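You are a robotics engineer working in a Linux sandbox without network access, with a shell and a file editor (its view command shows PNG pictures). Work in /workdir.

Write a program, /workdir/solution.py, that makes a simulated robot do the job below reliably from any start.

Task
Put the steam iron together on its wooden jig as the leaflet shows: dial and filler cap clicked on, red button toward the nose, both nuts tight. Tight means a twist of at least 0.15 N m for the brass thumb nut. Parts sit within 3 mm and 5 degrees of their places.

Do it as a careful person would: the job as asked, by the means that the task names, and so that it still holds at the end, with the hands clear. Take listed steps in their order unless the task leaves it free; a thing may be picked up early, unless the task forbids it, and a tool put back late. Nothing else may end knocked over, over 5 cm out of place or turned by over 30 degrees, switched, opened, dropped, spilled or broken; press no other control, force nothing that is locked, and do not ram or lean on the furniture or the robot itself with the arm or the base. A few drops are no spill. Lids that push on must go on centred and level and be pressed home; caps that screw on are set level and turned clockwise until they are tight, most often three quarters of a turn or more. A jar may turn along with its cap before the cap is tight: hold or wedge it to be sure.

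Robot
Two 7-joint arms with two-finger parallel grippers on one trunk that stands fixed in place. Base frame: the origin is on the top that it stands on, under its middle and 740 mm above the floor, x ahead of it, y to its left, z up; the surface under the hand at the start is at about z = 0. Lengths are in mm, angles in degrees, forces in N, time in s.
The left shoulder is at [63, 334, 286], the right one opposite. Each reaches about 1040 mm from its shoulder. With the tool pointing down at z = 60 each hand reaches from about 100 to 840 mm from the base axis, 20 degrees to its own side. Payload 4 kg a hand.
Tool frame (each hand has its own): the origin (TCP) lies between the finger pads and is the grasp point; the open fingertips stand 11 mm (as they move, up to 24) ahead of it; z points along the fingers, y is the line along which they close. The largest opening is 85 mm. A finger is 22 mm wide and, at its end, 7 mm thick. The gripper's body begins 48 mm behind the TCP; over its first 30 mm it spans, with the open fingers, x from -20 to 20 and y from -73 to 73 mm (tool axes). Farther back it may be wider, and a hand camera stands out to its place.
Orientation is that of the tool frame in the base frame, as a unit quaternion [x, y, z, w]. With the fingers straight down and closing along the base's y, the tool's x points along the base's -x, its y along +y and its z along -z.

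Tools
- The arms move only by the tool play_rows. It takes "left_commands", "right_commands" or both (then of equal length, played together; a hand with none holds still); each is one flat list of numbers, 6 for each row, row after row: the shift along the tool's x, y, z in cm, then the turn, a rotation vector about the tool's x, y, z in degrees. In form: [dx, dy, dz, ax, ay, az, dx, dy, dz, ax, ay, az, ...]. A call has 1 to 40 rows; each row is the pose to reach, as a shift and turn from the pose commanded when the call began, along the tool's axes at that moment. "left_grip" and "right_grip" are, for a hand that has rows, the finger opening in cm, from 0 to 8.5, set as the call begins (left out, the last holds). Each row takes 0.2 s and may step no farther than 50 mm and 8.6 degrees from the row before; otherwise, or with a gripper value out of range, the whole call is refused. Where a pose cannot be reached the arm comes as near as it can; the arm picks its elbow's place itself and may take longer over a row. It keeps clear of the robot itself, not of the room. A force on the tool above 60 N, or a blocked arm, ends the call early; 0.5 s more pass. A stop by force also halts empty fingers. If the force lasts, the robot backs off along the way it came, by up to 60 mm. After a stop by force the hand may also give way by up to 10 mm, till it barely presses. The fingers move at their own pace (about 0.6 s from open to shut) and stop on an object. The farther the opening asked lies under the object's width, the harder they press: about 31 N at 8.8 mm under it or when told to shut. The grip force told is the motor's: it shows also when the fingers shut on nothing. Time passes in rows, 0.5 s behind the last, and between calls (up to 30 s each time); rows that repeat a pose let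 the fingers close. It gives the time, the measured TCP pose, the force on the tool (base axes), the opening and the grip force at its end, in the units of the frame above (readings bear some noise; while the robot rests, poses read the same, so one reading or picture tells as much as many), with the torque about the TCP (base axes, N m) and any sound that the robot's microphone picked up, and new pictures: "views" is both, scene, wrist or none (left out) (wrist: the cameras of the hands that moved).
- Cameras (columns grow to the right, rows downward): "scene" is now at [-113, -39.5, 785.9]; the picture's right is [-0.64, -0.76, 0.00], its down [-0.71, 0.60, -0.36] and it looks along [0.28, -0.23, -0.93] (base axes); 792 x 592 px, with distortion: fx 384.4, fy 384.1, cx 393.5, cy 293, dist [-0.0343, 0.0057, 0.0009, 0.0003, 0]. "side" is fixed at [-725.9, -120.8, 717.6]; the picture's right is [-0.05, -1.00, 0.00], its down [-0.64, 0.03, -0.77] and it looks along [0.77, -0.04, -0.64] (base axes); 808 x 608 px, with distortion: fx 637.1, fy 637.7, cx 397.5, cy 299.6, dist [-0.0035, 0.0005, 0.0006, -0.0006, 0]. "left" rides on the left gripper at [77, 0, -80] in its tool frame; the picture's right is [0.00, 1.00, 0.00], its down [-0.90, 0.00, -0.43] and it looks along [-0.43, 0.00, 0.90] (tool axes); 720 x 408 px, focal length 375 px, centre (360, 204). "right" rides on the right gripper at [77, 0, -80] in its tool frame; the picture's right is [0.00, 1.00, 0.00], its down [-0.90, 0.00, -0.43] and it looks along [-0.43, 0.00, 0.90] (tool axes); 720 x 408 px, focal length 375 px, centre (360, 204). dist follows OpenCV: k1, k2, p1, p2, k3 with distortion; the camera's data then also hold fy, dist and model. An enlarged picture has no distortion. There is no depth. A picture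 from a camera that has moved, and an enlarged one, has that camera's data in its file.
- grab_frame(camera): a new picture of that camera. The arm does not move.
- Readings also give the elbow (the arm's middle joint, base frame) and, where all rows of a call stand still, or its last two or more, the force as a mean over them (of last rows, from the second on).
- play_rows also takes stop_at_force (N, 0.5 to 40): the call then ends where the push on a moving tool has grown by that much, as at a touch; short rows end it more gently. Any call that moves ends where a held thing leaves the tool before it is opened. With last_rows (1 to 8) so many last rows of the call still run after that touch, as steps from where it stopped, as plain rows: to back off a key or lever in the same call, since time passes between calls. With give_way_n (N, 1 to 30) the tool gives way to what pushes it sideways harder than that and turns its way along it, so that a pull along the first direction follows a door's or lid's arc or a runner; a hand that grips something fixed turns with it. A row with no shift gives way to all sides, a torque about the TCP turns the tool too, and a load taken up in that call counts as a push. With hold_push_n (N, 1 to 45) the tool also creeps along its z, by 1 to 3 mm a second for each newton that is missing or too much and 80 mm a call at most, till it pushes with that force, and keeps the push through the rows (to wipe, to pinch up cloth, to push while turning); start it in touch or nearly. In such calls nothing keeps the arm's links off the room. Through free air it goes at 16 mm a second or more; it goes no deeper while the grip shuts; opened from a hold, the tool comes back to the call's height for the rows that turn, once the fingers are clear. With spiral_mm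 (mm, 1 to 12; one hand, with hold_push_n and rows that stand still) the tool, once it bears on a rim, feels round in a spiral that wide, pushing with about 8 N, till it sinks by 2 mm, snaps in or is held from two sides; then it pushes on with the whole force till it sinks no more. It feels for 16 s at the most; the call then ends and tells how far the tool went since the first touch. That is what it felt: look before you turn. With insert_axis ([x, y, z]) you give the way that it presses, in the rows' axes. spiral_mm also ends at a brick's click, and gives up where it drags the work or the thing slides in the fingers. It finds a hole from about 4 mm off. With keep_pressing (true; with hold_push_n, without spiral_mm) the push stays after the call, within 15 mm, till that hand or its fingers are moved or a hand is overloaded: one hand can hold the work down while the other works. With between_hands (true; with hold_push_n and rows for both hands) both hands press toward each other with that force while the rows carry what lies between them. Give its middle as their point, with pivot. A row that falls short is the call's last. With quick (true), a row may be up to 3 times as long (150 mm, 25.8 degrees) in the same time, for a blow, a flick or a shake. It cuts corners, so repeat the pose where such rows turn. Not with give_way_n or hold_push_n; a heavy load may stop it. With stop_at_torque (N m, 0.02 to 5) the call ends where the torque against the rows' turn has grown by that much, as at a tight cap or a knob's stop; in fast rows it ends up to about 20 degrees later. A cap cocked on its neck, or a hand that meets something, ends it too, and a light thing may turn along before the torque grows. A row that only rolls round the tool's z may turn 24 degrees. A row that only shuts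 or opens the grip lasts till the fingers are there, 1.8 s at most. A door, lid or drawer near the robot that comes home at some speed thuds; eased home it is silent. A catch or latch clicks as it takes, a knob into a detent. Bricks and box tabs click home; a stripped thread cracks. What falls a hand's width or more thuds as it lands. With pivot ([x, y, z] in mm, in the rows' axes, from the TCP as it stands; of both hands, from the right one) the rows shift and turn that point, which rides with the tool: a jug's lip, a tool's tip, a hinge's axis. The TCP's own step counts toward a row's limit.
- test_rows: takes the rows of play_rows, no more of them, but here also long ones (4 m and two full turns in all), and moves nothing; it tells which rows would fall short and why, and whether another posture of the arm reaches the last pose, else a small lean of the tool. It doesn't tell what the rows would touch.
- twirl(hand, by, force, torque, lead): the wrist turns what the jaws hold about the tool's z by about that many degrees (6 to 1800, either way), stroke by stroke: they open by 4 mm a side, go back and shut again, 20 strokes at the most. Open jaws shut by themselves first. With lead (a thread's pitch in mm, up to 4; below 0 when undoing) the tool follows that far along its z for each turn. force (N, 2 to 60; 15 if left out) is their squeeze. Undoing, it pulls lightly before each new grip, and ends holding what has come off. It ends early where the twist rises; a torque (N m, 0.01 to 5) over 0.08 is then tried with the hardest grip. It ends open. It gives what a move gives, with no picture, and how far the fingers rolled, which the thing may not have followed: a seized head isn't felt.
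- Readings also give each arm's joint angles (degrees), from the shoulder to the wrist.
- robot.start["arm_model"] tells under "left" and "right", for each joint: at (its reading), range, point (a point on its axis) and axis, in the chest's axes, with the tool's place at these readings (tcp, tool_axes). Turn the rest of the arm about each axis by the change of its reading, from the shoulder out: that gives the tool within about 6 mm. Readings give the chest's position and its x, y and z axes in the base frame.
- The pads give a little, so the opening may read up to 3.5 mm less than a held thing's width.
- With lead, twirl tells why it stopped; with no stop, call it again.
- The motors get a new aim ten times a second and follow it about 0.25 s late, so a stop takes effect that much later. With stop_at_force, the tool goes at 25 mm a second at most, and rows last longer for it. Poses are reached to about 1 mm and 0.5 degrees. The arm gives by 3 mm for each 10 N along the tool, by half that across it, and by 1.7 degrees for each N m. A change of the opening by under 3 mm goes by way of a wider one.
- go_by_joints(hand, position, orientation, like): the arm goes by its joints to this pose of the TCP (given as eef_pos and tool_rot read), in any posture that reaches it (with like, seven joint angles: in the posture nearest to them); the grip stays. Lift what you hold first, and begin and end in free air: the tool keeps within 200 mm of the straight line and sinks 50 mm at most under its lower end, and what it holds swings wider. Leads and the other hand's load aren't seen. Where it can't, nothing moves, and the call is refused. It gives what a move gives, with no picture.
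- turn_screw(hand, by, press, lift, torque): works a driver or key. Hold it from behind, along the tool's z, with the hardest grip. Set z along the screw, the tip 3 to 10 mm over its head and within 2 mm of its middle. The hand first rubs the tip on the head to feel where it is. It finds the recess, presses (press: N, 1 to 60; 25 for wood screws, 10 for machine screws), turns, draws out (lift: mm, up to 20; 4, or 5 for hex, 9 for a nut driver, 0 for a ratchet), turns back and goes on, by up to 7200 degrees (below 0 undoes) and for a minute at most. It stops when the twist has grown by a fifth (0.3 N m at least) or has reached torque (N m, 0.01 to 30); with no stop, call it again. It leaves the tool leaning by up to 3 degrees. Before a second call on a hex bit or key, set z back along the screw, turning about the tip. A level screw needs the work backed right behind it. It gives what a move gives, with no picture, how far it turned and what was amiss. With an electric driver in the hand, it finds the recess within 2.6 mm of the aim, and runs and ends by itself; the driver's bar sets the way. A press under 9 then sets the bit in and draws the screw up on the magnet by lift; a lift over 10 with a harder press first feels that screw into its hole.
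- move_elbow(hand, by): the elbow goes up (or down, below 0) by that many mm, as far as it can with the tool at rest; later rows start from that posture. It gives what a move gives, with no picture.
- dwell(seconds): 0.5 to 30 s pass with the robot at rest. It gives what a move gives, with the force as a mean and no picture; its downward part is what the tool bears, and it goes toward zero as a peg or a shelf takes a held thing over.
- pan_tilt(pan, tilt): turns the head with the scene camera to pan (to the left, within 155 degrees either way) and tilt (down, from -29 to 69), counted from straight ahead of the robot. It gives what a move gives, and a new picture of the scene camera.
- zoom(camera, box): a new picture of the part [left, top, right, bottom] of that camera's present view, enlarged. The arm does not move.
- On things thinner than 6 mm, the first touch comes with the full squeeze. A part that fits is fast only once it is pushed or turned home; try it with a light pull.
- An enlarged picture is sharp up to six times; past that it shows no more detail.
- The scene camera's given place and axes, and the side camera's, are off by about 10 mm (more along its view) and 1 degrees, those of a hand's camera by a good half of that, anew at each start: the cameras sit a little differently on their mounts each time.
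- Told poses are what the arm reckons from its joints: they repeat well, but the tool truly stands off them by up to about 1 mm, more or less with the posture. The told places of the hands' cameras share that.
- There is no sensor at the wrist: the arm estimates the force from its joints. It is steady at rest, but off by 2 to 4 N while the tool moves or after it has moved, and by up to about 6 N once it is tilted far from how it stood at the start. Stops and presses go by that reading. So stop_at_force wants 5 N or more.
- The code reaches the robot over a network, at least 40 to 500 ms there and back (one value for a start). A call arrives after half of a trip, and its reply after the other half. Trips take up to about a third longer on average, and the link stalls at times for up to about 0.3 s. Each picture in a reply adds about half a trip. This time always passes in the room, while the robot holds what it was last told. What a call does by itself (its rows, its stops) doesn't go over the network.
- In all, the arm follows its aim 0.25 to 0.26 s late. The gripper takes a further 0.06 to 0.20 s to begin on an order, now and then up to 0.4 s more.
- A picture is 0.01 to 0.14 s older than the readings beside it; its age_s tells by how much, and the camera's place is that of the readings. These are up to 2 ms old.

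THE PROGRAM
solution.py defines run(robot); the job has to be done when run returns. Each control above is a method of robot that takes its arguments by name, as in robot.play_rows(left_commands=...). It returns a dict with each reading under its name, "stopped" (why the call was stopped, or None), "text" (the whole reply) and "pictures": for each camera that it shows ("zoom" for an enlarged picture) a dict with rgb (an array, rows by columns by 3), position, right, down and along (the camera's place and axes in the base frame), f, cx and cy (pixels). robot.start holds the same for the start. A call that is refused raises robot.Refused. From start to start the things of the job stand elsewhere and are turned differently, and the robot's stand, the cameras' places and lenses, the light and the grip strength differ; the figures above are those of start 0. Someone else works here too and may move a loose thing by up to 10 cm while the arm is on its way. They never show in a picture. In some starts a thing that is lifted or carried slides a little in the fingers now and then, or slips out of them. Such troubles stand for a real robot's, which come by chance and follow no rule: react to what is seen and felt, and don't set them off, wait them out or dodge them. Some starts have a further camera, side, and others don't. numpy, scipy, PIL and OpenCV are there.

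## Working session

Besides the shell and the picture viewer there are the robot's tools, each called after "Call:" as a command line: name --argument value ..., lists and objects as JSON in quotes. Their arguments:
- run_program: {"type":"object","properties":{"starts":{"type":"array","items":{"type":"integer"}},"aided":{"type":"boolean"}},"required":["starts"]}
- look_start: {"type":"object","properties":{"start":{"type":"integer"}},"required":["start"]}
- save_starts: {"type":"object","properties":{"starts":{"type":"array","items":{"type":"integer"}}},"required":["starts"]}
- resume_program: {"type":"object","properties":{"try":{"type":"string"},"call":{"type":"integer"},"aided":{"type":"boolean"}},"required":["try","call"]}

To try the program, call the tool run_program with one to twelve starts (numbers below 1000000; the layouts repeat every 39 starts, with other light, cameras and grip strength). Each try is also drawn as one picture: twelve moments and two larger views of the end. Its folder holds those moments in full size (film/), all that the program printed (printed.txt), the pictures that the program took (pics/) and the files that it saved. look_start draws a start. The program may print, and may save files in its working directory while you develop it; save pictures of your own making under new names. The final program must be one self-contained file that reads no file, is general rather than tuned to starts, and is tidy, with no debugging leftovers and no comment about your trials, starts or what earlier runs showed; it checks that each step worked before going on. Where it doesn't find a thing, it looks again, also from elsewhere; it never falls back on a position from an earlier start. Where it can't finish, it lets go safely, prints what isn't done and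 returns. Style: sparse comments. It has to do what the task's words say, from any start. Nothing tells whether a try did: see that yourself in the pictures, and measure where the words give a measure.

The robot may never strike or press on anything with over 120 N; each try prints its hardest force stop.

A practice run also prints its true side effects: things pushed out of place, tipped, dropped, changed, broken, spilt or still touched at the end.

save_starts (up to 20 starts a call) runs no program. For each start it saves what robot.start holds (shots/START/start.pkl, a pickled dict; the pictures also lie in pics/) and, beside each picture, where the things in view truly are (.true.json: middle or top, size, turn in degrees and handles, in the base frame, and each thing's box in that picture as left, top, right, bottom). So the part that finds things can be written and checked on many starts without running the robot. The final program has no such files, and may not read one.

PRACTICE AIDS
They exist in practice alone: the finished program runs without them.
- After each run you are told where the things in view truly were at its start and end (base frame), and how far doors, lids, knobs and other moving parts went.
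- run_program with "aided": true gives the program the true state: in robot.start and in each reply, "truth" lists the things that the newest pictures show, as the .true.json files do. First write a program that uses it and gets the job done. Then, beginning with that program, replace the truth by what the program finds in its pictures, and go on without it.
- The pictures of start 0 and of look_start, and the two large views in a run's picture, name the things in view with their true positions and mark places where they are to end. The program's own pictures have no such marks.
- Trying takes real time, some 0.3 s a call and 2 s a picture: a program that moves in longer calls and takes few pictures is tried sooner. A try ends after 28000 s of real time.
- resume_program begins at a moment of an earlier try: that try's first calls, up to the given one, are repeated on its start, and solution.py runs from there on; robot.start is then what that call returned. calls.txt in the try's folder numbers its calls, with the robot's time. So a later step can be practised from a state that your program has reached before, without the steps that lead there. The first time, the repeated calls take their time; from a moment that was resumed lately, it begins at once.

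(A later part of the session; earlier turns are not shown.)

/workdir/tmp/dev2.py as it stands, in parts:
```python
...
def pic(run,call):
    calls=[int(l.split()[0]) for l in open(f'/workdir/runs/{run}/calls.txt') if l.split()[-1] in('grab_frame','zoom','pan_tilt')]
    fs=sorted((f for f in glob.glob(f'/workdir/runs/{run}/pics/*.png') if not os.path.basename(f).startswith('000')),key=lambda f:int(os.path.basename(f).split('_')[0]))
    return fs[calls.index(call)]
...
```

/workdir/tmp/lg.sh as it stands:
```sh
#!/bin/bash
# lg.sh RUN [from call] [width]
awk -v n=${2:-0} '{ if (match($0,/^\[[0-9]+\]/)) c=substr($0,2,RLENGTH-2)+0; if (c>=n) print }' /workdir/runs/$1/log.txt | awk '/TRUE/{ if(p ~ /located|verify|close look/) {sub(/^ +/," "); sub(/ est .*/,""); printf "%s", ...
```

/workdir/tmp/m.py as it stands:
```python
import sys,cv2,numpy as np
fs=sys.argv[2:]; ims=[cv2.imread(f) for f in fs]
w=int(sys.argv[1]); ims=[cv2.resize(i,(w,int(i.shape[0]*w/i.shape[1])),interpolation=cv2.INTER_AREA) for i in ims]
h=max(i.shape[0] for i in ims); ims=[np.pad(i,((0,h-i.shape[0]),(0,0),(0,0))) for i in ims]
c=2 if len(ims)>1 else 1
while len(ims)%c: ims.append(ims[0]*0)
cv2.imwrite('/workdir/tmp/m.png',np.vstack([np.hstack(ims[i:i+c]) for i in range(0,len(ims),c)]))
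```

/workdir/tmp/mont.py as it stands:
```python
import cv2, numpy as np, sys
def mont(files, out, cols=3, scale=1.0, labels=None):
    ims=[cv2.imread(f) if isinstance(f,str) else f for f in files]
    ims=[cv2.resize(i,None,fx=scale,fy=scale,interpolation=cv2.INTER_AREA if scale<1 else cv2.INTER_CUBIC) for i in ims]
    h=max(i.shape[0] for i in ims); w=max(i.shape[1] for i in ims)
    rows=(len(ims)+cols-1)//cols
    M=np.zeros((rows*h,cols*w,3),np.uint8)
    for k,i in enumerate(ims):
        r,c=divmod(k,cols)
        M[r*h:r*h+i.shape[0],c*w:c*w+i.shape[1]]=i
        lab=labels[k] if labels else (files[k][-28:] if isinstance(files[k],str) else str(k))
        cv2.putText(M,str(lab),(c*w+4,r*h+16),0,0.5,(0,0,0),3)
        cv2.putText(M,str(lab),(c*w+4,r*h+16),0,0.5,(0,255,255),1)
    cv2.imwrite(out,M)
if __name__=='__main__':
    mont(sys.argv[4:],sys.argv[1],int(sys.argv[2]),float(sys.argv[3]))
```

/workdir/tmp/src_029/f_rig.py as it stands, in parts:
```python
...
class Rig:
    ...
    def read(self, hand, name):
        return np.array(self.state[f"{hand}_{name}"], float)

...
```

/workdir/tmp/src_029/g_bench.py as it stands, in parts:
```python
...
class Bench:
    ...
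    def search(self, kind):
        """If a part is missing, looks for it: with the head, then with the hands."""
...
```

Call:
run_program --starts '[85,88,90,91,92,93,94,95,96,97,98,99]' --aided true

```text
start 85: the program ran to its end; ended at 1086 s after 419 calls; force stops 0; side effects: none; picture: runs/029_start85/film.png
truly, at the start (base frame, mm): sole plate middle [170.0, 59.0, 67.0], turned -77.0 degrees; cream heat shield middle [184.0, -596.0, 9.0], turned -84.0 degrees; green water tank middle [322.0, 47.0, 19.0], turned -92.0 degrees; grey handle middle [389.0, -552.0, 33.0], turned 35.0 degrees; black heat dial middle [401.0, -115.0, 8.0], turned -107.0 degrees; yellow filler cap middle [470.0, 49.0, 8.0], turned 69.0 degrees; brass thumb nut middle [402.0, -38.0, 7.0], turned -151.0 degrees; brass thumb nut middle [420.0, -204.0, 7.0], turned -161.0 degrees; leaflet middle [599.0, -256.0, 133.0], turned -89.0 degrees
truly, at the end (base frame, mm): sole plate middle [260.0, -260.0, 79.0], turned -91.0 degrees; cream heat shield middle [260.0, -260.0, 27.0], turned -91.0 degrees; green water tank middle [261.0, -260.0, 54.0], turned -91.0 degrees; grey handle middle [260.0, -232.0, 97.0], turned -91.0 degrees; black heat dial middle [261.0, -233.0, 72.0], turned -136.0 degrees; yellow filler cap middle [260.0, -333.0, 72.0], turned 39.0 degrees; brass thumb nut middle [261.0, -170.0, 136.0], turned 118.0 degrees; brass thumb nut middle [260.0, -295.0, 136.0], turned 94.0 degrees
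The iron is put together. 1023s

start 88: the program ran to its end; ended at 1144 s after 429 calls; force stops 0; side effects: none; picture: runs/029_start88/film.png
truly, at the start (base frame, mm): sole plate middle [178.0, 612.0, 67.0], turned 167.0 degrees; cream heat shield middle [262.0, -150.0, 9.0], turned -129.0 degrees; green water tank middle [542.0, 526.0, 19.0], turned -173.0 degrees; grey handle middle [322.0, 46.0, 33.0], turned 16.0 degrees; black heat dial middle [440.0, 272.0, 8.0], turned -38.0 degrees; yellow filler cap middle [445.0, 46.0, 8.0], turned 42.0 degrees; brass thumb nut middle [390.0, 463.0, 7.0], turned 33.0 degrees; brass thumb nut middle [155.0, 130.0, 7.0], turned 47.0 degrees; leaflet middle [624.0, 192.0, 133.0], turned -91.0 degrees
truly, at the end (base frame, mm): sole plate middle [310.0, 239.0, 79.0], turned -90.0 degrees; cream heat shield middle [310.0, 239.0, 27.0], turned -90.0 degrees; green water tank middle [310.0, 240.0, 54.0], turned -91.0 degrees; grey handle middle [310.0, 268.0, 97.0], turned -91.0 degrees; black heat dial middle [310.0, 267.0, 72.0], turned -49.0 degrees; yellow filler cap middle [309.0, 167.0, 72.0], turned 2.0 degrees; brass thumb nut middle [311.0, 329.0, 136.0], turned -66.0 degrees; brass thumb nut middle [310.0, 204.0, 136.0], turned -26.0 degrees
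The iron is put together. 1064s

start 90: the program ran to its end; ended at 1038 s after 408 calls; force stops 0; side effects: none; picture: runs/029_start90/film.png
truly, at the start (base frame, mm): sole plate middle [207.0, -86.0, 67.0], turned 7.0 degrees; cream heat shield middle [744.0, -217.0, 9.0], turned 23.0 degrees; green water tank middle [205.0, 70.0, 19.0], turned 165.0 degrees; grey handle middle [864.0, 102.0, 33.0], turned 4.0 degrees; black heat dial middle [515.0, 101.0, 8.0], turned -132.0 degrees; yellow filler cap middle [587.0, 82.0, 8.0], turned -23.0 degrees; brass thumb nut middle [643.0, 113.0, 7.0], turned -28.0 degrees; brass thumb nut middle [744.0, 114.0, 7.0], turned -119.0 degrees; leaflet middle [599.0, 277.0, 133.0], turned -3.0 degrees
truly, at the end (base frame, mm): sole plate middle [511.0, -40.0, 79.0], turned 0.0 degrees; cream heat shield middle [511.0, -39.0, 27.0], turned 0.0 degrees; green water tank middle [509.0, -39.0, 54.0], turned 0.0 degrees; grey handle middle [481.0, -41.0, 97.0], turned 0.0 degrees; black heat dial middle [482.0, -39.0, 72.0], turned -132.0 degrees; yellow filler cap middle [582.0, -39.0, 72.0], turned -14.0 degrees; brass thumb nut middle [421.0, -40.0, 136.0], turned -140.0 degrees; brass thumb nut middle [546.0, -40.0, 136.0], turned 150.0 degrees
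The iron is put together. 1029s

start 91: the program ran to its end; ended at 1169 s after 470 calls; force stops 0; side effects: none; picture: runs/029_start91/film.png
truly, at the start (base frame, mm): sole plate middle [182.0, 118.0, 67.0], turned -82.0 degrees; cream heat shield middle [195.0, -551.0, 9.0], turned 139.0 degrees; green water tank middle [349.0, 86.0, 19.0], turned -117.0 degrees; grey handle middle [374.0, -610.0, 33.0], turned -98.0 degrees; black heat dial middle [534.0, 35.0, 8.0], turned -7.0 degrees; yellow filler cap middle [333.0, -60.0, 8.0], turned -75.0 degrees; brass thumb nut middle [445.0, -175.0, 7.0], turned -85.0 degrees; brass thumb nut middle [473.0, -508.0, 7.0], turned 174.0 degrees; leaflet middle [660.0, -257.0, 133.0], turned -89.0 degrees
truly, at the end (base frame, mm): sole plate middle [310.0, -260.0, 79.0], turned -90.0 degrees; cream heat shield middle [311.0, -259.0, 27.0], turned -90.0 degrees; green water tank middle [311.0, -259.0, 54.0], turned -90.0 degrees; grey handle middle [311.0, -231.0, 97.0], turned -90.0 degrees; black heat dial middle [311.0, -232.0, 72.0], turned -29.0 degrees; yellow filler cap middle [310.0, -332.0, 72.0], turned 115.0 degrees; brass thumb nut middle [310.0, -295.0, 136.0], turned 129.0 degrees; brass thumb nut middle [311.0, -170.0, 136.0], turned -129.0 degrees
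Setback: the nut has left the fingers. Setback: the left arm was stopped: stopped (left hand): the held thing left the tool; the commanded pose is no The iron is put together. 1071s

start 92: the program ran to its end; ended at 1409 s after 653 calls; force stops 1, the hardest at 64 N; side effects: none; picture: runs/029_start92/film.png
truly, at the start (base frame, mm): sole plate middle [264.0, 85.0, 67.0], turned -92.0 degrees; cream heat shield middle [213.0, -523.0, 9.0], turned -29.0 degrees; green water tank middle [406.0, 40.0, 19.0], turned -94.0 degrees; grey handle middle [441.0, -547.0, 33.0], turned 100.0 degrees; black heat dial middle [447.0, -350.0, 8.0], turned -89.0 degrees; yellow filler cap middle [533.0, -403.0, 8.0], turned 103.0 degrees; brass thumb nut middle [169.0, -237.0, 7.0], turned 108.0 degrees; brass thumb nut middle [487.0, -30.0, 7.0], turned -86.0 degrees; leaflet middle [638.0, -141.0, 133.0], turned -91.0 degrees
truly, at the end (base frame, mm): sole plate middle [310.0, -260.0, 79.0], turned -91.0 degrees; cream heat shield middle [310.0, -259.0, 27.0], turned -91.0 degrees; green water tank middle [310.0, -258.0, 54.0], turned -90.0 degrees; grey handle middle [310.0, -230.0, 97.0], turned -90.0 degrees; black heat dial middle [310.0, -231.0, 72.0], turned -40.0 degrees; yellow filler cap middle [310.0, -331.0, 72.0], turned 141.0 degrees; brass thumb nut middle [309.0, -295.0, 136.0], turned -5.0 degrees; brass thumb nut middle [311.0, -170.0, 136.0], turned -145.0 degrees
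Setback: the left arm was stopped: stopped (left hand): the held thing left the tool; the commanded pose is no Setback: the plate has left the fingers. Setback: the right arm was stopped: stopped in row 2 (right hand): the force on the tool passed its limit at 6 Setback: the right arm was stopped: stopped (right hand): the held thing left the tool; the commanded pose is  The iron is put together. 1349s

start 93: the program ran to its end; ended at 3927 s after 750 calls; force stops 0; side effects: none; picture: runs/029_start93/film.png
truly, at the start (base frame, mm): sole plate middle [297.0, -162.0, 67.0], turned -169.0 degrees; cream heat shield middle [854.0, -194.0, 9.0], turned 58.0 degrees; green water tank middle [202.0, 149.0, 19.0], turned 178.0 degrees; grey handle middle [896.0, 65.0, 33.0], turned -135.0 degrees; black heat dial middle [334.0, 20.0, 8.0], turned -2.0 degrees; yellow filler cap middle [755.0, 140.0, 8.0], turned 154.0 degrees; brass thumb nut middle [553.0, 114.0, 7.0], turned -168.0 degrees; brass thumb nut middle [636.0, 99.0, 7.0], turned 45.0 degrees; leaflet middle [567.0, 314.0, 133.0], turned 3.0 degrees
truly, at the end (base frame, mm): sole plate middle [610.0, -41.0, 79.0], turned -1.0 degrees; cream heat shield middle [609.0, -41.0, 27.0], turned -1.0 degrees; green water tank middle [609.0, -41.0, 54.0], turned 0.0 degrees; grey handle middle [581.0, -40.0, 97.0], turned 0.0 degrees; black heat dial middle [582.0, -41.0, 72.0], turned -11.0 degrees; yellow filler cap middle [682.0, -41.0, 72.0], turned 14.0 degrees; brass thumb nut middle [520.0, -40.0, 136.0], turned 160.0 degrees; brass thumb nut middle [644.0, -41.0, 137.0], turned -142.0 degrees
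ool; the commanded pose is  Setback: the right arm was stopped: stopped (right hand): the held thing left the tool; the commanded pose is  Setback: the right arm was stopped: stopped in row 7 (right hand): the held thing left the tool; the commanded Setback: the nut 2 is not tight. Setback: the nut 2 is not tight. Setback: the nut 2 is not tight. Setback: the nut 2 is not tight. Setback: the nut 2 is not tight. Setback: the nut 2 is not tight. Not done: nut 2, setting the iron square on its jig. 3144s

start 94: the program ran to its end; ended at 1062 s after 412 calls; force stops 0; side effects: none; picture: runs/029_start94/film.png
truly, at the start (base frame, mm): sole plate middle [210.0, 95.0, 67.0], turned 168.0 degrees; cream heat shield middle [176.0, -572.0, 9.0], turned 178.0 degrees; green water tank middle [481.0, 126.0, 19.0], turned 90.0 degrees; grey handle middle [443.0, -431.0, 33.0], turned -79.0 degrees; black heat dial middle [204.0, -196.0, 8.0], turned -76.0 degrees; yellow filler cap middle [146.0, -299.0, 8.0], turned -7.0 degrees; brass thumb nut middle [502.0, -187.0, 7.0], turned -20.0 degrees; brass thumb nut middle [578.0, -494.0, 7.0], turned -56.0 degrees; leaflet middle [643.0, -243.0, 133.0], turned -91.0 degrees
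truly, at the end (base frame, mm): sole plate middle [310.0, -260.0, 79.0], turned -90.0 degrees; cream heat shield middle [310.0, -261.0, 27.0], turned -90.0 degrees; green water tank middle [309.0, -260.0, 54.0], turned -90.0 degrees; grey handle middle [310.0, -232.0, 97.0], turned -90.0 degrees; black heat dial middle [309.0, -233.0, 72.0], turned -86.0 degrees; yellow filler cap middle [309.0, -333.0, 72.0], turned 23.0 degrees; brass thumb nut middle [310.0, -170.0, 136.0], turned -72.0 degrees; brass thumb nut middle [309.0, -295.0, 136.0], turned -62.0 degrees
The iron is put together. 990s

start 95: the program ran to its end; ended at 1215 s after 521 calls; force stops 0; side effects: none; picture: runs/029_start95/film.png
truly, at the start (base frame, mm): sole plate middle [145.0, 532.0, 67.0], turned 160.0 degrees; cream heat shield middle [311.0, -160.0, 9.0], turned -118.0 degrees; green water tank middle [441.0, 646.0, 19.0], turned 49.0 degrees; grey handle middle [459.0, 94.0, 33.0], turned 93.0 degrees; black heat dial middle [445.0, 329.0, 8.0], turned 163.0 degrees; yellow filler cap middle [202.0, 236.0, 8.0], turned 108.0 degrees; brass thumb nut middle [204.0, 188.0, 7.0], turned 85.0 degrees; brass thumb nut middle [431.0, 434.0, 7.0], turned -81.0 degrees; leaflet middle [660.0, 232.0, 133.0], turned -87.0 degrees
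truly, at the end (base frame, mm): sole plate middle [311.0, 241.0, 79.0], turned -89.0 degrees; cream heat shield middle [311.0, 240.0, 27.0], turned -89.0 degrees; green water tank middle [310.0, 242.0, 54.0], turned -89.0 degrees; grey handle middle [310.0, 270.0, 97.0], turned -89.0 degrees; black heat dial middle [310.0, 269.0, 72.0], turned 132.0 degrees; yellow filler cap middle [311.0, 169.0, 72.0], turned 128.0 degrees; brass thumb nut middle [311.0, 206.0, 136.0], turned -13.0 degrees; brass thumb nut middle [310.0, 331.0, 136.0], turned 137.0 degrees
Setback: the left arm was stopped: stopped (left hand): the held thing left the tool; the commanded pose is no The iron is put together. 1124s

start 96: the program ran to its end; ended at 1448 s after 486 calls; force stops 0; side effects: none; picture: runs/029_start96/film.png
truly, at the start (base frame, mm): sole plate middle [276.0, 103.0, 67.0], turned 90.0 degrees; cream heat shield middle [133.0, -525.0, 9.0], turned -119.0 degrees; green water tank middle [462.0, 121.0, 19.0], turned 89.0 degrees; grey handle middle [497.0, -532.0, 33.0], turned -85.0 degrees; black heat dial middle [419.0, -83.0, 8.0], turned 106.0 degrees; yellow filler cap middle [147.0, -197.0, 8.0], turned -95.0 degrees; brass thumb nut middle [453.0, -181.0, 7.0], turned 80.0 degrees; brass thumb nut middle [129.0, -262.0, 7.0], turned -55.0 degrees; leaflet middle [617.0, -220.0, 133.0], turned -90.0 degrees
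truly, at the end (base frame, mm): sole plate middle [259.0, -211.0, 79.0], turned -90.0 degrees; cream heat shield middle [259.0, -211.0, 27.0], turned -90.0 degrees; green water tank middle [259.0, -210.0, 54.0], turned -90.0 degrees; grey handle middle [259.0, -182.0, 97.0], turned -90.0 degrees; black heat dial middle [259.0, -183.0, 72.0], turned 82.0 degrees; yellow filler cap middle [259.0, -283.0, 72.0], turned -102.0 degrees; brass thumb nut middle [259.0, -121.0, 136.0], turned 42.0 degrees; brass thumb nut middle [260.0, -246.0, 136.0], turned -102.0 degrees
Setback: the shield does not sit in the fingers as it should. The iron is put together. 1365s

start 97: the program ran to its end; ended at 1147 s after 439 calls; force stops 0; side effects: none; picture: runs/029_start97/film.png
truly, at the start (base frame, mm): sole plate middle [181.0, 24.0, 67.0], turned -71.0 degrees; cream heat shield middle [82.0, -556.0, 9.0], turned 118.0 degrees; green water tank middle [439.0, 63.0, 19.0], turned 103.0 degrees; grey handle middle [322.0, -640.0, 33.0], turned -2.0 degrees; black heat dial middle [145.0, -293.0, 8.0], turned -45.0 degrees; yellow filler cap middle [431.0, -432.0, 8.0], turned 163.0 degrees; brass thumb nut middle [427.0, -163.0, 7.0], turned -130.0 degrees; brass thumb nut middle [154.0, -190.0, 7.0], turned -8.0 degrees; leaflet middle [602.0, -286.0, 133.0], turned -88.0 degrees
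truly, at the end (base frame, mm): sole plate middle [260.0, -310.0, 79.0], turned -91.0 degrees; cream heat shield middle [260.0, -310.0, 27.0], turned -91.0 degrees; green water tank middle [260.0, -309.0, 54.0], turned -91.0 degrees; grey handle middle [261.0, -280.0, 97.0], turned -91.0 degrees; black heat dial middle [260.0, -282.0, 72.0], turned -38.0 degrees; yellow filler cap middle [258.0, -382.0, 72.0], turned 32.0 degrees; brass thumb nut middle [261.0, -220.0, 136.0], turned 173.0 degrees; brass thumb nut middle [259.0, -345.0, 136.0], turned -23.0 degrees
The iron is put together. 1080s

start 98: the program ran to its end; ended at 1103 s after 457 calls; force stops 0; side effects: none; picture: runs/029_start98/film.png
truly, at the start (base frame, mm): sole plate middle [215.0, 106.0, 67.0], turned 91.0 degrees; cream heat shield middle [132.0, -525.0, 9.0], turned -26.0 degrees; green water tank middle [350.0, 64.0, 19.0], turned -75.0 degrees; grey handle middle [435.0, -523.0, 33.0], turned -41.0 degrees; black heat dial middle [552.0, 12.0, 8.0], turned 22.0 degrees; yellow filler cap middle [440.0, -177.0, 8.0], turned -41.0 degrees; brass thumb nut middle [206.0, -270.0, 7.0], turned 72.0 degrees; brass thumb nut middle [219.0, -75.0, 7.0], turned -46.0 degrees; leaflet middle [644.0, -376.0, 133.0], turned -92.0 degrees
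truly, at the end (base frame, mm): sole plate middle [310.0, -260.0, 79.0], turned -91.0 degrees; cream heat shield middle [310.0, -260.0, 27.0], turned -90.0 degrees; green water tank middle [311.0, -258.0, 54.0], turned -91.0 degrees; grey handle middle [311.0, -230.0, 97.0], turned -91.0 degrees; black heat dial middle [311.0, -231.0, 72.0], turned 13.0 degrees; yellow filler cap middle [310.0, -331.0, 72.0], turned -52.0 degrees; brass thumb nut middle [310.0, -295.0, 136.0], turned 44.0 degrees; brass thumb nut middle [311.0, -170.0, 136.0], turned -124.0 degrees
The iron is put together. 1075s

start 99: the program ran to its end; ended at 2092 s after 787 calls; force stops 0; side effects: none; picture: runs/029_start99/film.png
truly, at the start (base frame, mm): sole plate middle [365.0, -171.0, 67.0], turned -24.0 degrees; cream heat shield middle [944.0, -179.0, 9.0], turned 143.0 degrees; green water tank middle [221.0, 30.0, 19.0], turned 178.0 degrees; grey handle middle [941.0, 90.0, 33.0], turned -106.0 degrees; black heat dial middle [371.0, 116.0, 8.0], turned -25.0 degrees; yellow filler cap middle [550.0, -161.0, 8.0], turned 77.0 degrees; brass thumb nut middle [553.0, 101.0, 7.0], turned -90.0 degrees; brass thumb nut middle [664.0, 94.0, 7.0], turned 0.0 degrees; leaflet middle [557.0, 291.0, 133.0], turned -4.0 degrees
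truly, at the end (base frame, mm): sole plate middle [610.0, -40.0, 79.0], turned -1.0 degrees; cream heat shield middle [610.0, -40.0, 27.0], turned -1.0 degrees; green water tank middle [609.0, -40.0, 54.0], turned -1.0 degrees; grey handle middle [581.0, -40.0, 97.0], turned -1.0 degrees; black heat dial middle [582.0, -40.0, 72.0], turned -36.0 degrees; yellow filler cap middle [682.0, -41.0, 72.0], turned -83.0 degrees; brass thumb nut middle [520.0, -39.0, 136.0], turned -163.0 degrees; brass thumb nut middle [645.0, -41.0, 136.0], turned -123.0 degrees; leaflet middle [557.0, 291.0, 133.0], turned -4.0 degrees
Setback: the handle could not be approached. Setback: the handle could not be approached. Setback: the handle could not be approached. Setback: the handle does not go onto its seat. The iron is put together. 1737s
```

```bash
cd /workdir; K=$(grep 'KEEP nut 2' runs/029_start93/log.txt | grep -o '[0-9]*' | head -1); grep KEEP runs/029_start93/log.txt | tr '\n' ' '; tmp/lg.sh 029_start93 $K 150 | grep -v '> twirl' | head -30; echo; awk -v n=$K '{ if (match($0,/^\[[0-9]+\]/)) c=substr($0,2,RLENGTH-2)+0; if (c>=n) print }' runs/029_start93/log.txt | grep -A1 '^\[[0-9]*\]   twirl' | grep -v '^--' | sed 's/est .*//' | paste - - | cut -c1-150 | head -24
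```

```text
[54] KEEP plate [77] KEEP insert [86] KEEP shield [132] KEEP insert [141] KEEP tank [165] KEEP insert [189] KEEP dial [208] KEEP insert [227] KEEP cap [249] KEEP insert [265] KEEP handle [364] KEEP insert [388] KEEP nut 1 [409] KEEP insert [439] KEEP nut 2 [482] KEEP insert 
[439] verify nut 1 0.82 [-0.08 -0.5   0.55] 1.12 -0.51 TRUE [520.0, -40.0] 160.0 0 [130.0, 143.0]
[439] plan nut seat right 1.4 
[443] plan nut seat right 1.0 
[446]   close look [ 3.64 -0.62] 0.9 TRUE [636.0, 99.0] 45.0 0 [0.0, 13.0]
[454]  > play_rows {} t 920.0 [628.5  99.3 139.9] F [0.  0.3 0.1] w 0.0 28.5 | row 7: the held thing left the tool; the commanded pose is now the meas
Setback: the right arm was stopped: stopped in row 7 (right hand): the held thing left the tool; the commanded pose is now the measured one.
[460] plan nut seat right 1.1 
[465] plan nut seat right 0.9 
[468] plan nut seat right 0.4 
[471]   close look [2.74 3.87] 0.92 TRUE [608.0, 60.0] -102.0 180 [0.0, 13.0]
[495] verify nut 2 0.88 [-0.33  0.03  0.87] 1.09 -0.15 TRUE [645.0, -39.0] -109.0 180 [130.0, 143.0]
[536] verify nut 2 0.78 [-0.33  0.34 -0.84] 1.12 -0.02 TRUE [644.0, -40.0] 60.0 180 [130.0, 143.0]
Setback: the nut 2 is not tight.
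[579] verify nut 2 0.85 [ 0.49 -1.04 -0.07] 1.2 -0.2 TRUE [646.0, -41.0] -129.0 180 [130.0, 143.0]
Setback: the nut 2 is not tight.
[621] verify nut 2 0.84 [ 0.06 -0.17 -0.79] 1.46 0.18 TRUE [644.0, -39.0] 43.0 180 [130.0, 143.0]
Setback: the nut 2 is not tight.
[663] verify nut 2 0.72 [-0.6  -0.53 -0.58] 0.72 -0.23 TRUE [644.0, -40.0] -143.0 180 [130.0, 143.0]
Setback: the nut 2 is not tight.
[705] verify nut 2 0.83 [ 0.14 -0.83 -1.25] 0.99 0.7 TRUE [644.0, -41.0] 27.0 180 [130.0, 143.0]
Setback: the nut 2 is not tight.
[747] verify nut 2 0.74 [-0.58 -0.71 -0.91] 1.74 -0.42 TRUE [644.0, -41.0] -142.0 180 [130.0, 143.0]
Setback: the nut 2 is not tight.
Not done: nut 2, setting the iron square on its jig.

[502]   twirl 720.0 None [-0.05 -1.41 -0.97]	      TRUE [645.0, -41.0] -111.0 180 [130.0, 143.0] 
[504]   twirl 1440.0 None [-0.05 -1.31  0.63]	      TRUE [645.0, -41.0] -114.0 180 [130.0, 143.0] 
[506]   twirl 2160.0 None [-0.95 -1.91  0.73]	      TRUE [644.0, -41.0] -120.0 180 [130.0, 143.0] 
[508]   twirl 2340.0 None [-0.75 -1.91 -0.27]	      TRUE [645.0, -41.0] 59.0 180 [130.0, 143.0] 
[510]   twirl 2520.0 None [-1.05 -2.31 -0.07]	      TRUE [645.0, -41.0] -121.0 180 [130.0, 143.0] 
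[512]   twirl 2700.0 None [-0.25 -3.01  0.33]	      TRUE [645.0, -42.0] 61.0 180 [130.0, 143.0] 
[514]   twirl 2880.0 None [-0.05 -1.61  0.83]	      TRUE [645.0, -42.0] -120.0 180 [130.0, 143.0] 
[516]   twirl 3060.0 None [-0.24 -0.71 -0.27]	      TRUE [645.0, -40.0] 60.0 180 [130.0, 143.0] 
[518]   twirl 3240.0 None [-0.24 -0.11  1.13]	      TRUE [645.0, -40.0] -120.0 180 [130.0, 143.0] 
[520]   twirl 3420.0 None [-0.64 -0.11  0.43]	      TRUE [645.0, -40.0] 60.0 180 [130.0, 143.0] 
[522]   twirl 3600.0 None [-0.74 -0.11  1.33]	      TRUE [644.0, -40.0] -121.0 180 [130.0, 143.0] 
[524]   twirl 3780.0 None [-0.54 -0.31  1.03]	      TRUE [645.0, -40.0] 57.0 180 [130.0, 143.0] 
[526]   twirl 3960.0 None [-0.84 -0.81  0.43]	      TRUE [645.0, -40.0] -122.0 180 [130.0, 143.0] 
[528]   twirl 4140.0 None [-0.34 -0.01 -0.07]	      TRUE [645.0, -40.0] 59.0 180 [130.0, 143.0] 
[530]   twirl 4320.0 None [-0.04  0.39  0.43]	      TRUE [645.0, -40.0] -121.0 180 [130.0, 143.0] 
[532]   twirl 4500.0 None [-1.14  0.49  1.13]	      TRUE [644.0, -40.0] 60.0 180 [130.0, 143.0] 
[545]   twirl 720.0 None [1.03 0.01 1.72]	      TRUE [645.0, -39.0] 54.0 180 [130.0, 143.0] 
[547]   twirl 1440.0 None [ 0.14 -1.49  0.72]	      TRUE [644.0, -40.0] 54.0 180 [130.0, 143.0] 
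[549]   twirl 2160.0 None [ 0.73 -0.59  1.12]	      TRUE [645.0, -39.0] 53.0 180 [130.0, 143.0] 
[551]   twirl 2340.0 None [ 0.43 -0.79  0.22]	      TRUE [645.0, -40.0] -128.0 180 [130.0, 143.0] 
[553]   twirl 2520.0 None [ 0.84 -1.19  0.92]	      TRUE [645.0, -40.0] 52.0 180 [130.0, 143.0] 
[555]   twirl 2700.0 None [ 1.43 -0.49  0.92]	      TRUE [646.0, -40.0] -127.0 180 [130.0, 143.0] 
[557]   twirl 2880.0 None [ 1.13 -0.79  0.22]	      TRUE [645.0, -39.0] 52.0 180 [130.0, 143.0] 
[559]   twirl 3060.0 None [ 0.63 -0.59  0.02]	      TRUE [645.0, -40.0] -128.0 180 [130.0, 143.0] 
```

```bash
cd /workdir; grep -E '^\[(44[6-9]|45[0-3]|47[1-9]|48[0-9]|49[0-5])\] +(held|stage|line)' runs/029_start93/log.txt | cut -c1-120 | tail -14; python - <<'EOF'
exec(open('/workdir/tmp/dev2.py').read())
run='029_start93'
calls=[(int(l.split()[0]),l.split()[-1]) for l in open(f'runs/{run}/calls.txt')]
z=[c for c,n in calls if n=='zoom' and 445<c<483]; print(z)
fs=[pic(run,c) for c in (446,z[0],471,[c for c in z if c>471][0])]
os.system('python /workdir/tmp/m.py 720 '+' '.join(fs))
EOF
```

```text
[452]   held nut 0.93 [-0.07 -0.49  0.06] [ 0.  0. -0.] tries 0
[477]   held nut 0.99 [ 0.53 -0.09  0.06] [-0.02  0.01 -0.  ] tries 0
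[481]   held nut 0.99 [-0.12 -0.42 -0.32] [-0.79  0.15 -0.  ] tries 0
[482]   line up 31.4 0.19
[486]   held nut 1.0 [-0.01 -0.03 -0.08] [ 0.12 -0.02  0.  ] tries 0
[486]   line up 0.43 0.49
[489]   held nut 1.0 [-0.02 -0.11 -0.11] [-0.09  0.02 -0.  ] tries 0
[489]   stage 21 0.0 [-0.25 -0.86 20.42] [ 0.03  0.44 -9.99] [ 0.  -2.5  0. ]
[492]   held nut 1.0 [0.06 0.24 0.24] [ 0.21 -0.04  0.  ] tries 0
[492]   stage 7 0.0 [ 0.06 -0.61  7.92] [ -0.34  -0.16 -10.01] [-0.6 -3.7  0.1]
[452, 477, 481]
```

View /workdir/tmp/m.png

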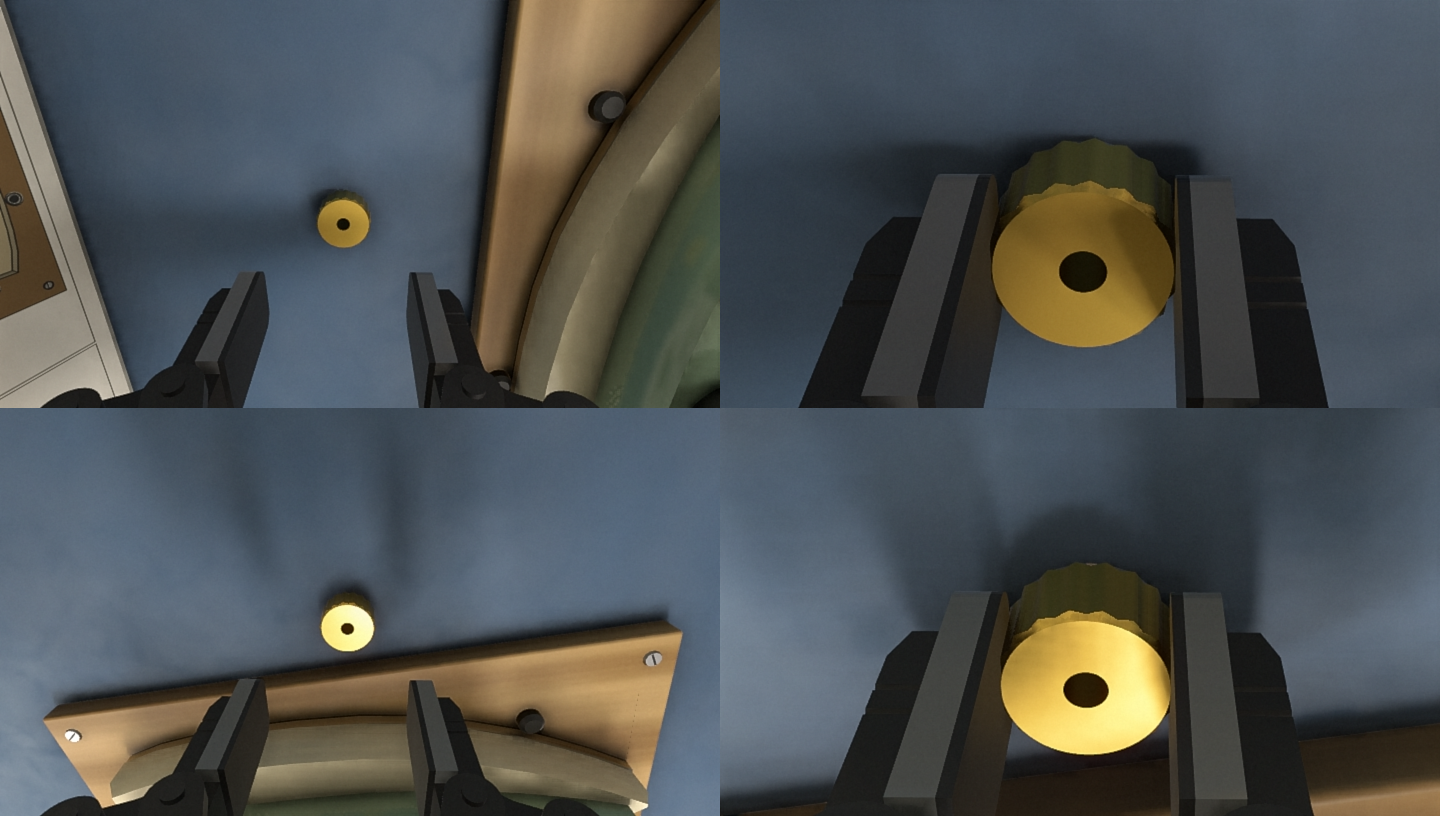

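```bash
cd /workdir && for f in runs/*/log.txt; do grep -A1 'verify nut' $f | grep -v '^--' | paste - - | awk -v f=$(basename $(dirname $f)) '{print f, $0}' ; done | sed 's/ est .*//' | tr -s ' \t' ' ' > tmp/nuts.txt; wc -l < tmp/nuts.txt; grep -E '\] -?[0-9.]+ (1[0-9][0-9]|[1-9][0-9]) \[' tmp/nuts.txt | cut -c1-140 | head -12; python - <<'EOF'
import re,numpy as np
z=[]
for l in open('/workdir/tmp/nuts.txt'):
    m=re.search(r'verify nut \d ([\d.]+) \[ ?(\S+) +(\S+) +([^\] ]+) ?\].*TRUE \[.*?\] \S+ (\S+) \[(\S+),',l)
    if m: z.append([float(m[1]),float(m[4]),float(m[5]),float(m[6])])
z=np.array(z); z=z[z[:,0]>0.6]
for t in np.unique(z[:,3]):
    e=z[z[:,3]==t,1]; print(t,len(e),np.percentile(e,[0,5,50,95,100]).round(1))
EOF
cat dev/drops.py
```

```text
239
029_start93 [495] verify nut 2 0.88 [-0.33 0.03 0.87] 1.09 -0.15 TRUE [645.0, -39.0] -109.0 180 [130.0, 143.0]
029_start93 [536] verify nut 2 0.78 [-0.33 0.34 -0.84] 1.12 -0.02 TRUE [644.0, -40.0] 60.0 180 [130.0, 143.0]
029_start93 [579] verify nut 2 0.85 [ 0.49 -1.04 -0.07] 1.2 -0.2 TRUE [646.0, -41.0] -129.0 180 [130.0, 143.0]
029_start93 [621] verify nut 2 0.84 [ 0.06 -0.17 -0.79] 1.46 0.18 TRUE [644.0, -39.0] 43.0 180 [130.0, 143.0]
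029_start93 [663] verify nut 2 0.72 [-0.6 -0.53 -0.58] 0.72 -0.23 TRUE [644.0, -40.0] -143.0 180 [130.0, 143.0]
029_start93 [705] verify nut 2 0.83 [ 0.14 -0.83 -1.25] 0.99 0.7 TRUE [644.0, -41.0] 27.0 180 [130.0, 143.0]
029_start93 [747] verify nut 2 0.74 [-0.58 -0.71 -0.91] 1.74 -0.42 TRUE [644.0, -41.0] -142.0 180 [130.0, 143.0]
130.0 124 [-1.5 -0.9  0.1  1.4  3. ]
135.0 115 [3.5 4.1 5.  6.3 7. ]

def run(robot):
    import io,sys,traceback,time
    out=sys.stdout; sys.stdout=f=open('log.txt','w',buffering=1); t0=time.time()
    j=revive(robot,*RESUME) if RESUME else Job(robot)
    if RESUME: j.bench.survey=lambda:None
    rng=np.random.default_rng(int(abs(robot.start['left_eef_pos'][0]*10)+abs(robot.start['right_eef_pos'][1]*10)))
    todo=set(TODO); install=j.install; step=j.step; search=j.bench.search
    def mystep(name):
        if name in j.done: return
        if name in FLIP:
            FLIP.remove(name); t=next(t for t in j.bench.loose if t.kind=='nut'); t.T=t.T@pose((0,0,13),(180,0,0))
        step(name)
    j.step=mystep
    def once(kind):
        try: search(kind)
        except Trouble as e:
            if 'was found' in str(e): raise RuntimeError(str(e))
            raise
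    j.bench.search=once
    def faulty(planner):
        name,kind,hand,rig,b=planner.name,planner.kind,j.hand,j.rig,j.bench
        if name not in todo: return install(planner)
        todo.discard(name)
        mode=rng.choice(['jig','jig','table'] if kind in('plate','shield','tank') else ['jig','table','table'])
        if mode=='table' and kind not in('plate','shield','tank'):
            place,Q=planner.resting_place(hand,j.in_tool()); b.travel(hand,Q,j.load())
            turn=pose(turn=(rng.choice([-1,1])*rng.uniform(35,50),0,0) if kind=='handle' else (0,rng.uniform(-40,60),0))
            goal=raised(rig.tool(hand)@turn,-rng.uniform(0,40))
        elif mode=='table': goal=raised(rig.tool(hand)@pose(turn=(0,rng.uniform(-15,15),0)),30)
        else:
            turns=np.array([flat(0,0,0,y) for y in range(0,360 if kind in ROUND else 1,15)])
            cost,_,Q=planner.over_seat(hand,turns@inv(j.in_tool())); k=(cost+np.abs(Q-rig.joints(hand)).max(axis=1)/100).argmin()
            b.travel(hand,Q[k],j.load())
            goal=shifted(rig.tool(hand)@pose(turn=(0,0,rng.normal(0,12))),np.r_[rng.normal(0,22,2),5])
        rig.move(hand,goal)
        side=rng.normal(0,0.9,2); rig.rows(hand,[np.r_[side*k,0,0,0,0] for k in(1,2,3,3)],GRIPS[kind].width+14); rig.grip(hand,0)
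        log('FORCED DROP',name,mode,rig.tool(hand)[:3,3]); keep(j,'drop')
        raise Trouble('forced drop')
    j.install=faulty
    if not FLIP: j.tighten=lambda name:None
    try: j.run()
    except Exception: traceback.print_exc(file=f)
    sys.stdout=out; L=open('log.txt').read().split('\n')
    print(' '.join(l[:70].replace('Setback: ','') for l in L if l.startswith(('Setback','Not done','The iron')) or 'Error' in l)[-500:],f'{time.time()-t0:.0f}s')
```

```bash
cd /workdir && grep -B14 'Setback: the right arm was stopped: stopped in row 2' runs/029_start92/log.txt | grep -v '^      TRUE' | cut -c1-220 | tail -9; echo ====; K=$(grep 'KEEP handle' runs/029_start99/log.txt | grep -o '[0-9]*' | head -1); tmp/lg.sh 029_start99 $K 110 | awk 'NR<24'; echo ...;  grep -B12 'Setback: the handle does not go' runs/029_start99/log.txt | grep -v '^      TRUE' | cut -c1-130; echo ====; grep -B7 'Setback: the shield does not' runs/029_start96/log.txt | cut -c1-130
```

```text
[335]   inspect 0.74 678 [ 0.16 -0.14 -0.24  0.09 -0.08  0.03] sh[ 0.09 -0.06  0.06] ta[-0.14  0.08  0.27] di[-0. -0.  0.]
[335]   studs 0.0 [0. 0. 0.] [0.4 0.4 0.4]
[335]   line up 1.87 6.99
[341]   held cap 0.51 [-0.25 -0.2   0.29] [-0.13  0.16 -0.  ] tries 54
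[341]   inspect 0.73 733 [-0.14  0.3  -0.06  0.07 -0.16 -0.06] sh[-0.1   0.25  0.19] ta[-0.83  0.48  0.38] di[0. 0. 0.]
[341]   studs 0.0 [0. 0. 0.] [0.4 0.4 0.4]
[341]   line up 3.19 0.67
[345]  > play_rows {'stop_at_force': 12} t 547.6 [ 313.1 -329.7   94.1] F [-2.3 -1.5  0.9] w 19.1 31.1 | row 2: the force on the tool passed its limit at 64 N (the readings are from after the stop); the commanded pose is
Setback: the right arm was stopped: stopped in row 2 (right hand): the force on the tool passed its limit at 64 N (the readings are from after the stop); the commanded pose is now the measured one.
====

[270] verify cap 1.0 [-0.11 -0.42 -0.1 ] 0.13 -0.16 TRUE [683.0, -40.0] -82.0 0 [64.0, 80.0]
[270] plan handle tow left 16.0 [ 15.  56.  -0.  54.   2.  28. -92.] [-115.   -199.19    0.  ]
[277]   traced (array([941.49,  89.61]), -106)
[277] plan handle tow left 14.9 [ 15.  56.  -0.  54.  -1.  28. -89.] [-110.    0.    0.]
[280]   close look [ 0.15 -0.12] 0.82 TRUE [941.0, 90.0] -106.0 0 [0.0, 66.0]
[289]   traced (array([829.65,  89.85]), -105)
[289] plan handle lay right 22.2 
[296]   traced (array([830.1 ,  90.99]), -105)
[296] plan handle tow left 10.1 [ 17.  55.  -0.  43.   1.  60. -93.] [ -0. -60.   0.]
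[301]   traced (array([829.09,  90.28]), -105)
[301] plan handle lay right 24.0 
[306]   traced (array([829.91,  90.89]), -105)
[306] plan handle tow left 12.5 [ 17.  55.  -0.  43.   1.  60. -93.] [ -0. -60.   0.]
[311]   traced (array([829.2 ,  90.29]), -105)
[311] plan handle lay right 28.8 
[316]   traced (array([829.87,  91.19]), -105)
[316] plan handle tow left 14.0 [ 17.  55.  -0.  43.   1.  60. -93.] [ -0. -60.   0.]
[321]   traced (array([829.17,  90.3 ]), -105)
[321] plan handle lay right 28.8 
[326]   traced (array([829.83,  91.06]), -105)
[326] plan handle tow left 14.0 [ 17.  55.  -0.  43.   1.  60. -93.] [ -0. -60.   0.]
[331]   traced (array([829.21,  90.3 ]), -105)
...
[604]   held handle 0.8 [-0.03 -0.02  0.03] [-0.    0.02  0.  ] tries 0
[604]   stage 60.28508793200483 1.8 [ 0.2  -0.15 63.51] [-0.04 -0.02 -0.01] [4.4 0.8 1.8]
[606]   held handle 0.79 [ 0.   -0.   -0.01] [-0. -0. -0.] tries 0
[608]   held handle 0.78 [-0.01 -0.01 -0.05] [-0.  0.  0.] tries 0
[608]   stage 60.28508793200483 2.3 [ 0.12  0.08 62.17] [ 0.2  -0.03 -0.08] [ 4.5  0.1 -0.8]
[610]   held handle 0.78 [ 0.02  0.01 -0.  ] [ 0.   -0.01 -0.  ] tries 0
[612]   held handle 0.81 [-0.   -0.   -0.03] [ 0.   -0.   -0.01] tries 0
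Setback: the handle does not go onto its seat.
====
[112] note right ca(144,-198|0.60) di(416,-83|0.61) ha(496,-535,-85|0.54) le(617,-222,-91|0.55) nu(129,-263|0.63) nu(448,-181|0.58
[112]   traced (array([ 130.96, -525.54]), -119)
[112] plan shield seat right 7.2 [-131.   40.  -95.  132.   40.   60. -108.] None
[115]   close look [-0.45 -0.46] 0.98
      TRUE [133.0, -525.0] -119.0 0 [0.0, 18.0] est [ 130.77 -524.93    0.  ] -119.2 0.0
[120]   held shield 0.09 [-6.33  4.78 -0.  ] [-0.    0.    2.95] tries 63
      TRUE [209.0, -539.0] -120.0 0 [0.0, 18.0] est [ 137.99 -521.75   -0.03] -116.2 0.1
Setback: the shield does not sit in the fingers as it should.
```

```bash
cd /workdir && awk '{ if (match($0,/^\[[0-9]+\]/)) c=substr($0,2,RLENGTH-2)+0; if (c>=312 && c<=346) print }' runs/029_start92/log.txt | grep -v 'inspect\|studs\|note' | cut -c1-130; echo; grep 'stage' runs/029_start99/log.txt | awk '{c=substr($1,2)+0; if (c>555) print}' | sed 's/\([0-9]\.[0-9]\)[0-9]\{3,\}/\1/' | cut -c1-100 | head -32; R=runs/029_start92; ls $R | grep 'd3[2-4].*held.jpg'
```

```text
[314]   held cap 0.63 [ 0.06  0.06 -0.04] [ 0.15 -0.19  0.  ] tries 0
      TRUE [311.0, -331.0] 152.0 2 [115.0, 132.0] est [ 309.86 -330.99   82.11] 40.0 0.3
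[317]   held cap 0.56 [ 0.6   0.5  -0.15] [ 4.28 -5.16  0.01] tries 7
      TRUE [311.0, -330.0] 151.0 2 [114.0, 131.0] est [ 310.19 -329.08   80.7 ] 39.4 7.0
[317]   stage 13.99495060444471 1.8 [-1.19  0.45 16.1 ] [  8.25   2.18 129.53] [-3.4 -0.2  3. ]
[320]   held cap 0.59 [-0.08 -0.04  0.12] [ 0.06 -0.07 -0.  ] tries 0
      TRUE [311.0, -326.0] 152.0 6 [115.0, 135.0] est [ 309.47 -330.36   83.62] 40.0 0.6
[323]   held cap 0.59 [-0.57 -0.51  0.91] [-0.23  0.27  0.  ] tries 0
      TRUE [312.0, -325.0] 152.0 7 [112.0, 132.0] est [ 310.12 -330.43   81.72] 40.1 0.3
[323]   stage 13.99495060444471 2.3 [ 0.16  0.39 17.12] [ -0.46  -0.29 130.25] [-3.3 -1.3  3.2]
[326]   held cap 0.66 [ 0.46  0.42 -0.61] [ 0.06 -0.08 -0.  ] tries 0
      TRUE [312.0, -326.0] 151.0 6 [113.0, 132.0] est [ 309.31 -329.86   81.56] 39.6 0.5
[329]   held cap 0.6 [ 2.45  1.97 -8.16] [ 0.38 -0.46  0.  ] tries 2
      TRUE [312.0, -326.0] 151.0 6 [118.0, 137.0] est [ 310.35 -327.49   78.53] 39.6 0.9
[329] KEEP insert
[329]   line up 3.27 0.79
[332]   held cap 0.63 [-2.33 -1.91  7.77] [-4.6   5.56 -0.01] tries 13
      TRUE [311.0, -329.0] 152.0 7 [120.0, 140.0] est [ 309.23 -333.5    88.92] 39.8 7.1
[332]   line up 8.1 7.24
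[335]   held cap 0.56 [-1.57 -1.3   1.77] [-4.45  5.37 -0.01] tries 13
      TRUE [312.0, -330.0] 152.0 2 [114.0, 131.0] est [ 310.6  -331.59   82.66] 40.2 6.9
[335]   line up 1.87 6.99
[341]   held cap 0.51 [-0.25 -0.2   0.29] [-0.13  0.16 -0.  ] tries 54
      TRUE [312.0, -334.0] 152.0 7 [113.0, 132.0] est [ 311.33 -330.81   82.71] 40.5 0.4
[341]   line up 3.19 0.67
[345]  > play_rows {'stop_at_force': 12} t 547.6 [ 313.1 -329.7   94.1] F [-2.3 -1.5  0.9] w 19.1 31.1 | row 2: the force on the t
Setback: the right arm was stopped: stopped in row 2 (right hand): the force on the tool passed its limit at 64 N (the readings ar
[346] lay down [386.15  -1.21] 80

[557]   stage 78 1.3 [-0.25  0.39 78.14] [-0.02  0.13 -0.17] [-1.1  0.4 -0.9]
[559]   stage 67.5 0.0 [ 0.07  0.61 67.81] [0.34 0.15 0.04] [-0.5  2.1  0.8]
[561]   stage 62 1.3 [ 0.62  0.11 64.53] [ 0.15 -0.03 -0.15] [1.2 2.7 4.6]
[565]   stage 62 1.8 [ 0.44  0.04 64.84] [-0.03  0.02 -0.13] [2.5 1.9 3.6]
[569]   stage 62 2.3 [ 0.29  0.17 65.05] [-0.09 -0.07 -0.04] [3.3 0.5 3.9]
[584]   stage 84.5 0.0 [-0.11  0.07 84.53] [ 0.16 -0.15  0.04] [-0.8 -1.4 -1. ]
[586]   stage 78 1.3 [ 0.7  -0.05 78.71] [-0.32 -0.11  0.03] [ 3.8 -0.4  0.5]
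[588]   stage 67.5 0.0 [ 0.85 -0.08 67.66] [ 0.21 -0.29  0.04] [ 3.  -1.2 -0.6]
[590]   stage 62 1.3 [-0.25  0.59 64.91] [ 0.09 -0.36 -0.09] [ 0.2 -3.2  6.4]
[594]   stage 62 1.8 [ 0.12 -0.16 62.82] [ 0.27  0.85 -0.12] [ 3.7 -0.1  3.9]
[596]   stage 38 0.0 [ 0.33 -0.23 63.38] [ 0.41  0.72 -0.18] [ 4.2 -1.1  1.1]
[600]   stage 60.2 1.3 [ 0.35  0.1  63.74] [ 0.02 -0.16  0.11] [4.8 1.8 1.7]
[604]   stage 60.2 1.8 [ 0.2  -0.15 63.51] [-0.04 -0.02 -0.01] [4.4 0.8 1.8]
[608]   stage 60.2 2.3 [ 0.12  0.08 62.17] [ 0.2  -0.03 -0.08] [ 4.5  0.1 -0.8]
[649]   stage 84.5 0.0 [-0.79  0.77 84.72] [0.18 0.1  0.01] [ 0.1 -0.6  0.2]
[651]   stage 78 1.3 [ 0.05 -0.32 77.75] [-0.28  0.    0.01] [ 0.2 -0.8 -0.3]
[653]   stage 67.5 0.0 [ 0.12 -0.19 67.31] [-0.29 -0.25  0.05] [ 0.6 -0.4  1.2]
[655]   stage 62 1.3 [ 0.04 -0.2  62.  ] [ 0.28 -0.28 -0.01] [0.1 0.  0.4]
[657]   stage 38 0.0 [ 0.38  0.03 38.46] [0.24 0.23 0.01] [ 0.4 -2.2  0.7]
[659]   stage 7 0.0 [-0.36 -0.02  6.86] [-0.23  0.26 -0.02] [ 1.8 -0.8 -1.7]
[661]   stage 0 0.0 [ 0.47  0.33 -2.03] [-0.13  0.01  0.01] [ 1.5 -1.6  2.9]
[693]   stage 21 0.0 [ 0.08  0.32 20.54] [ -0.16  -0.02 -20.16] [ 0.3 -1.3 -0.2]
[696]   stage 7 0.0 [0.28 0.38 7.27] [  0.37   0.27 -19.65] [ 1.1 -2.  -0.2]
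[748]   stage 21 0.0 [ 0.67  0.25 21.36] [ -0.11  -0.39 -30.2 ] [-0.3 -1.1  1.3]
[751]   stage 7 0.0 [-0.36 -0.22  7.08] [  0.12   0.42 -30.21] [-0.9 -0.5  0.1]
d320_held.jpg
d323_held.jpg
d326_held.jpg
d329_held.jpg
d332_held.jpg
d335_held.jpg
d341_held.jpg
```

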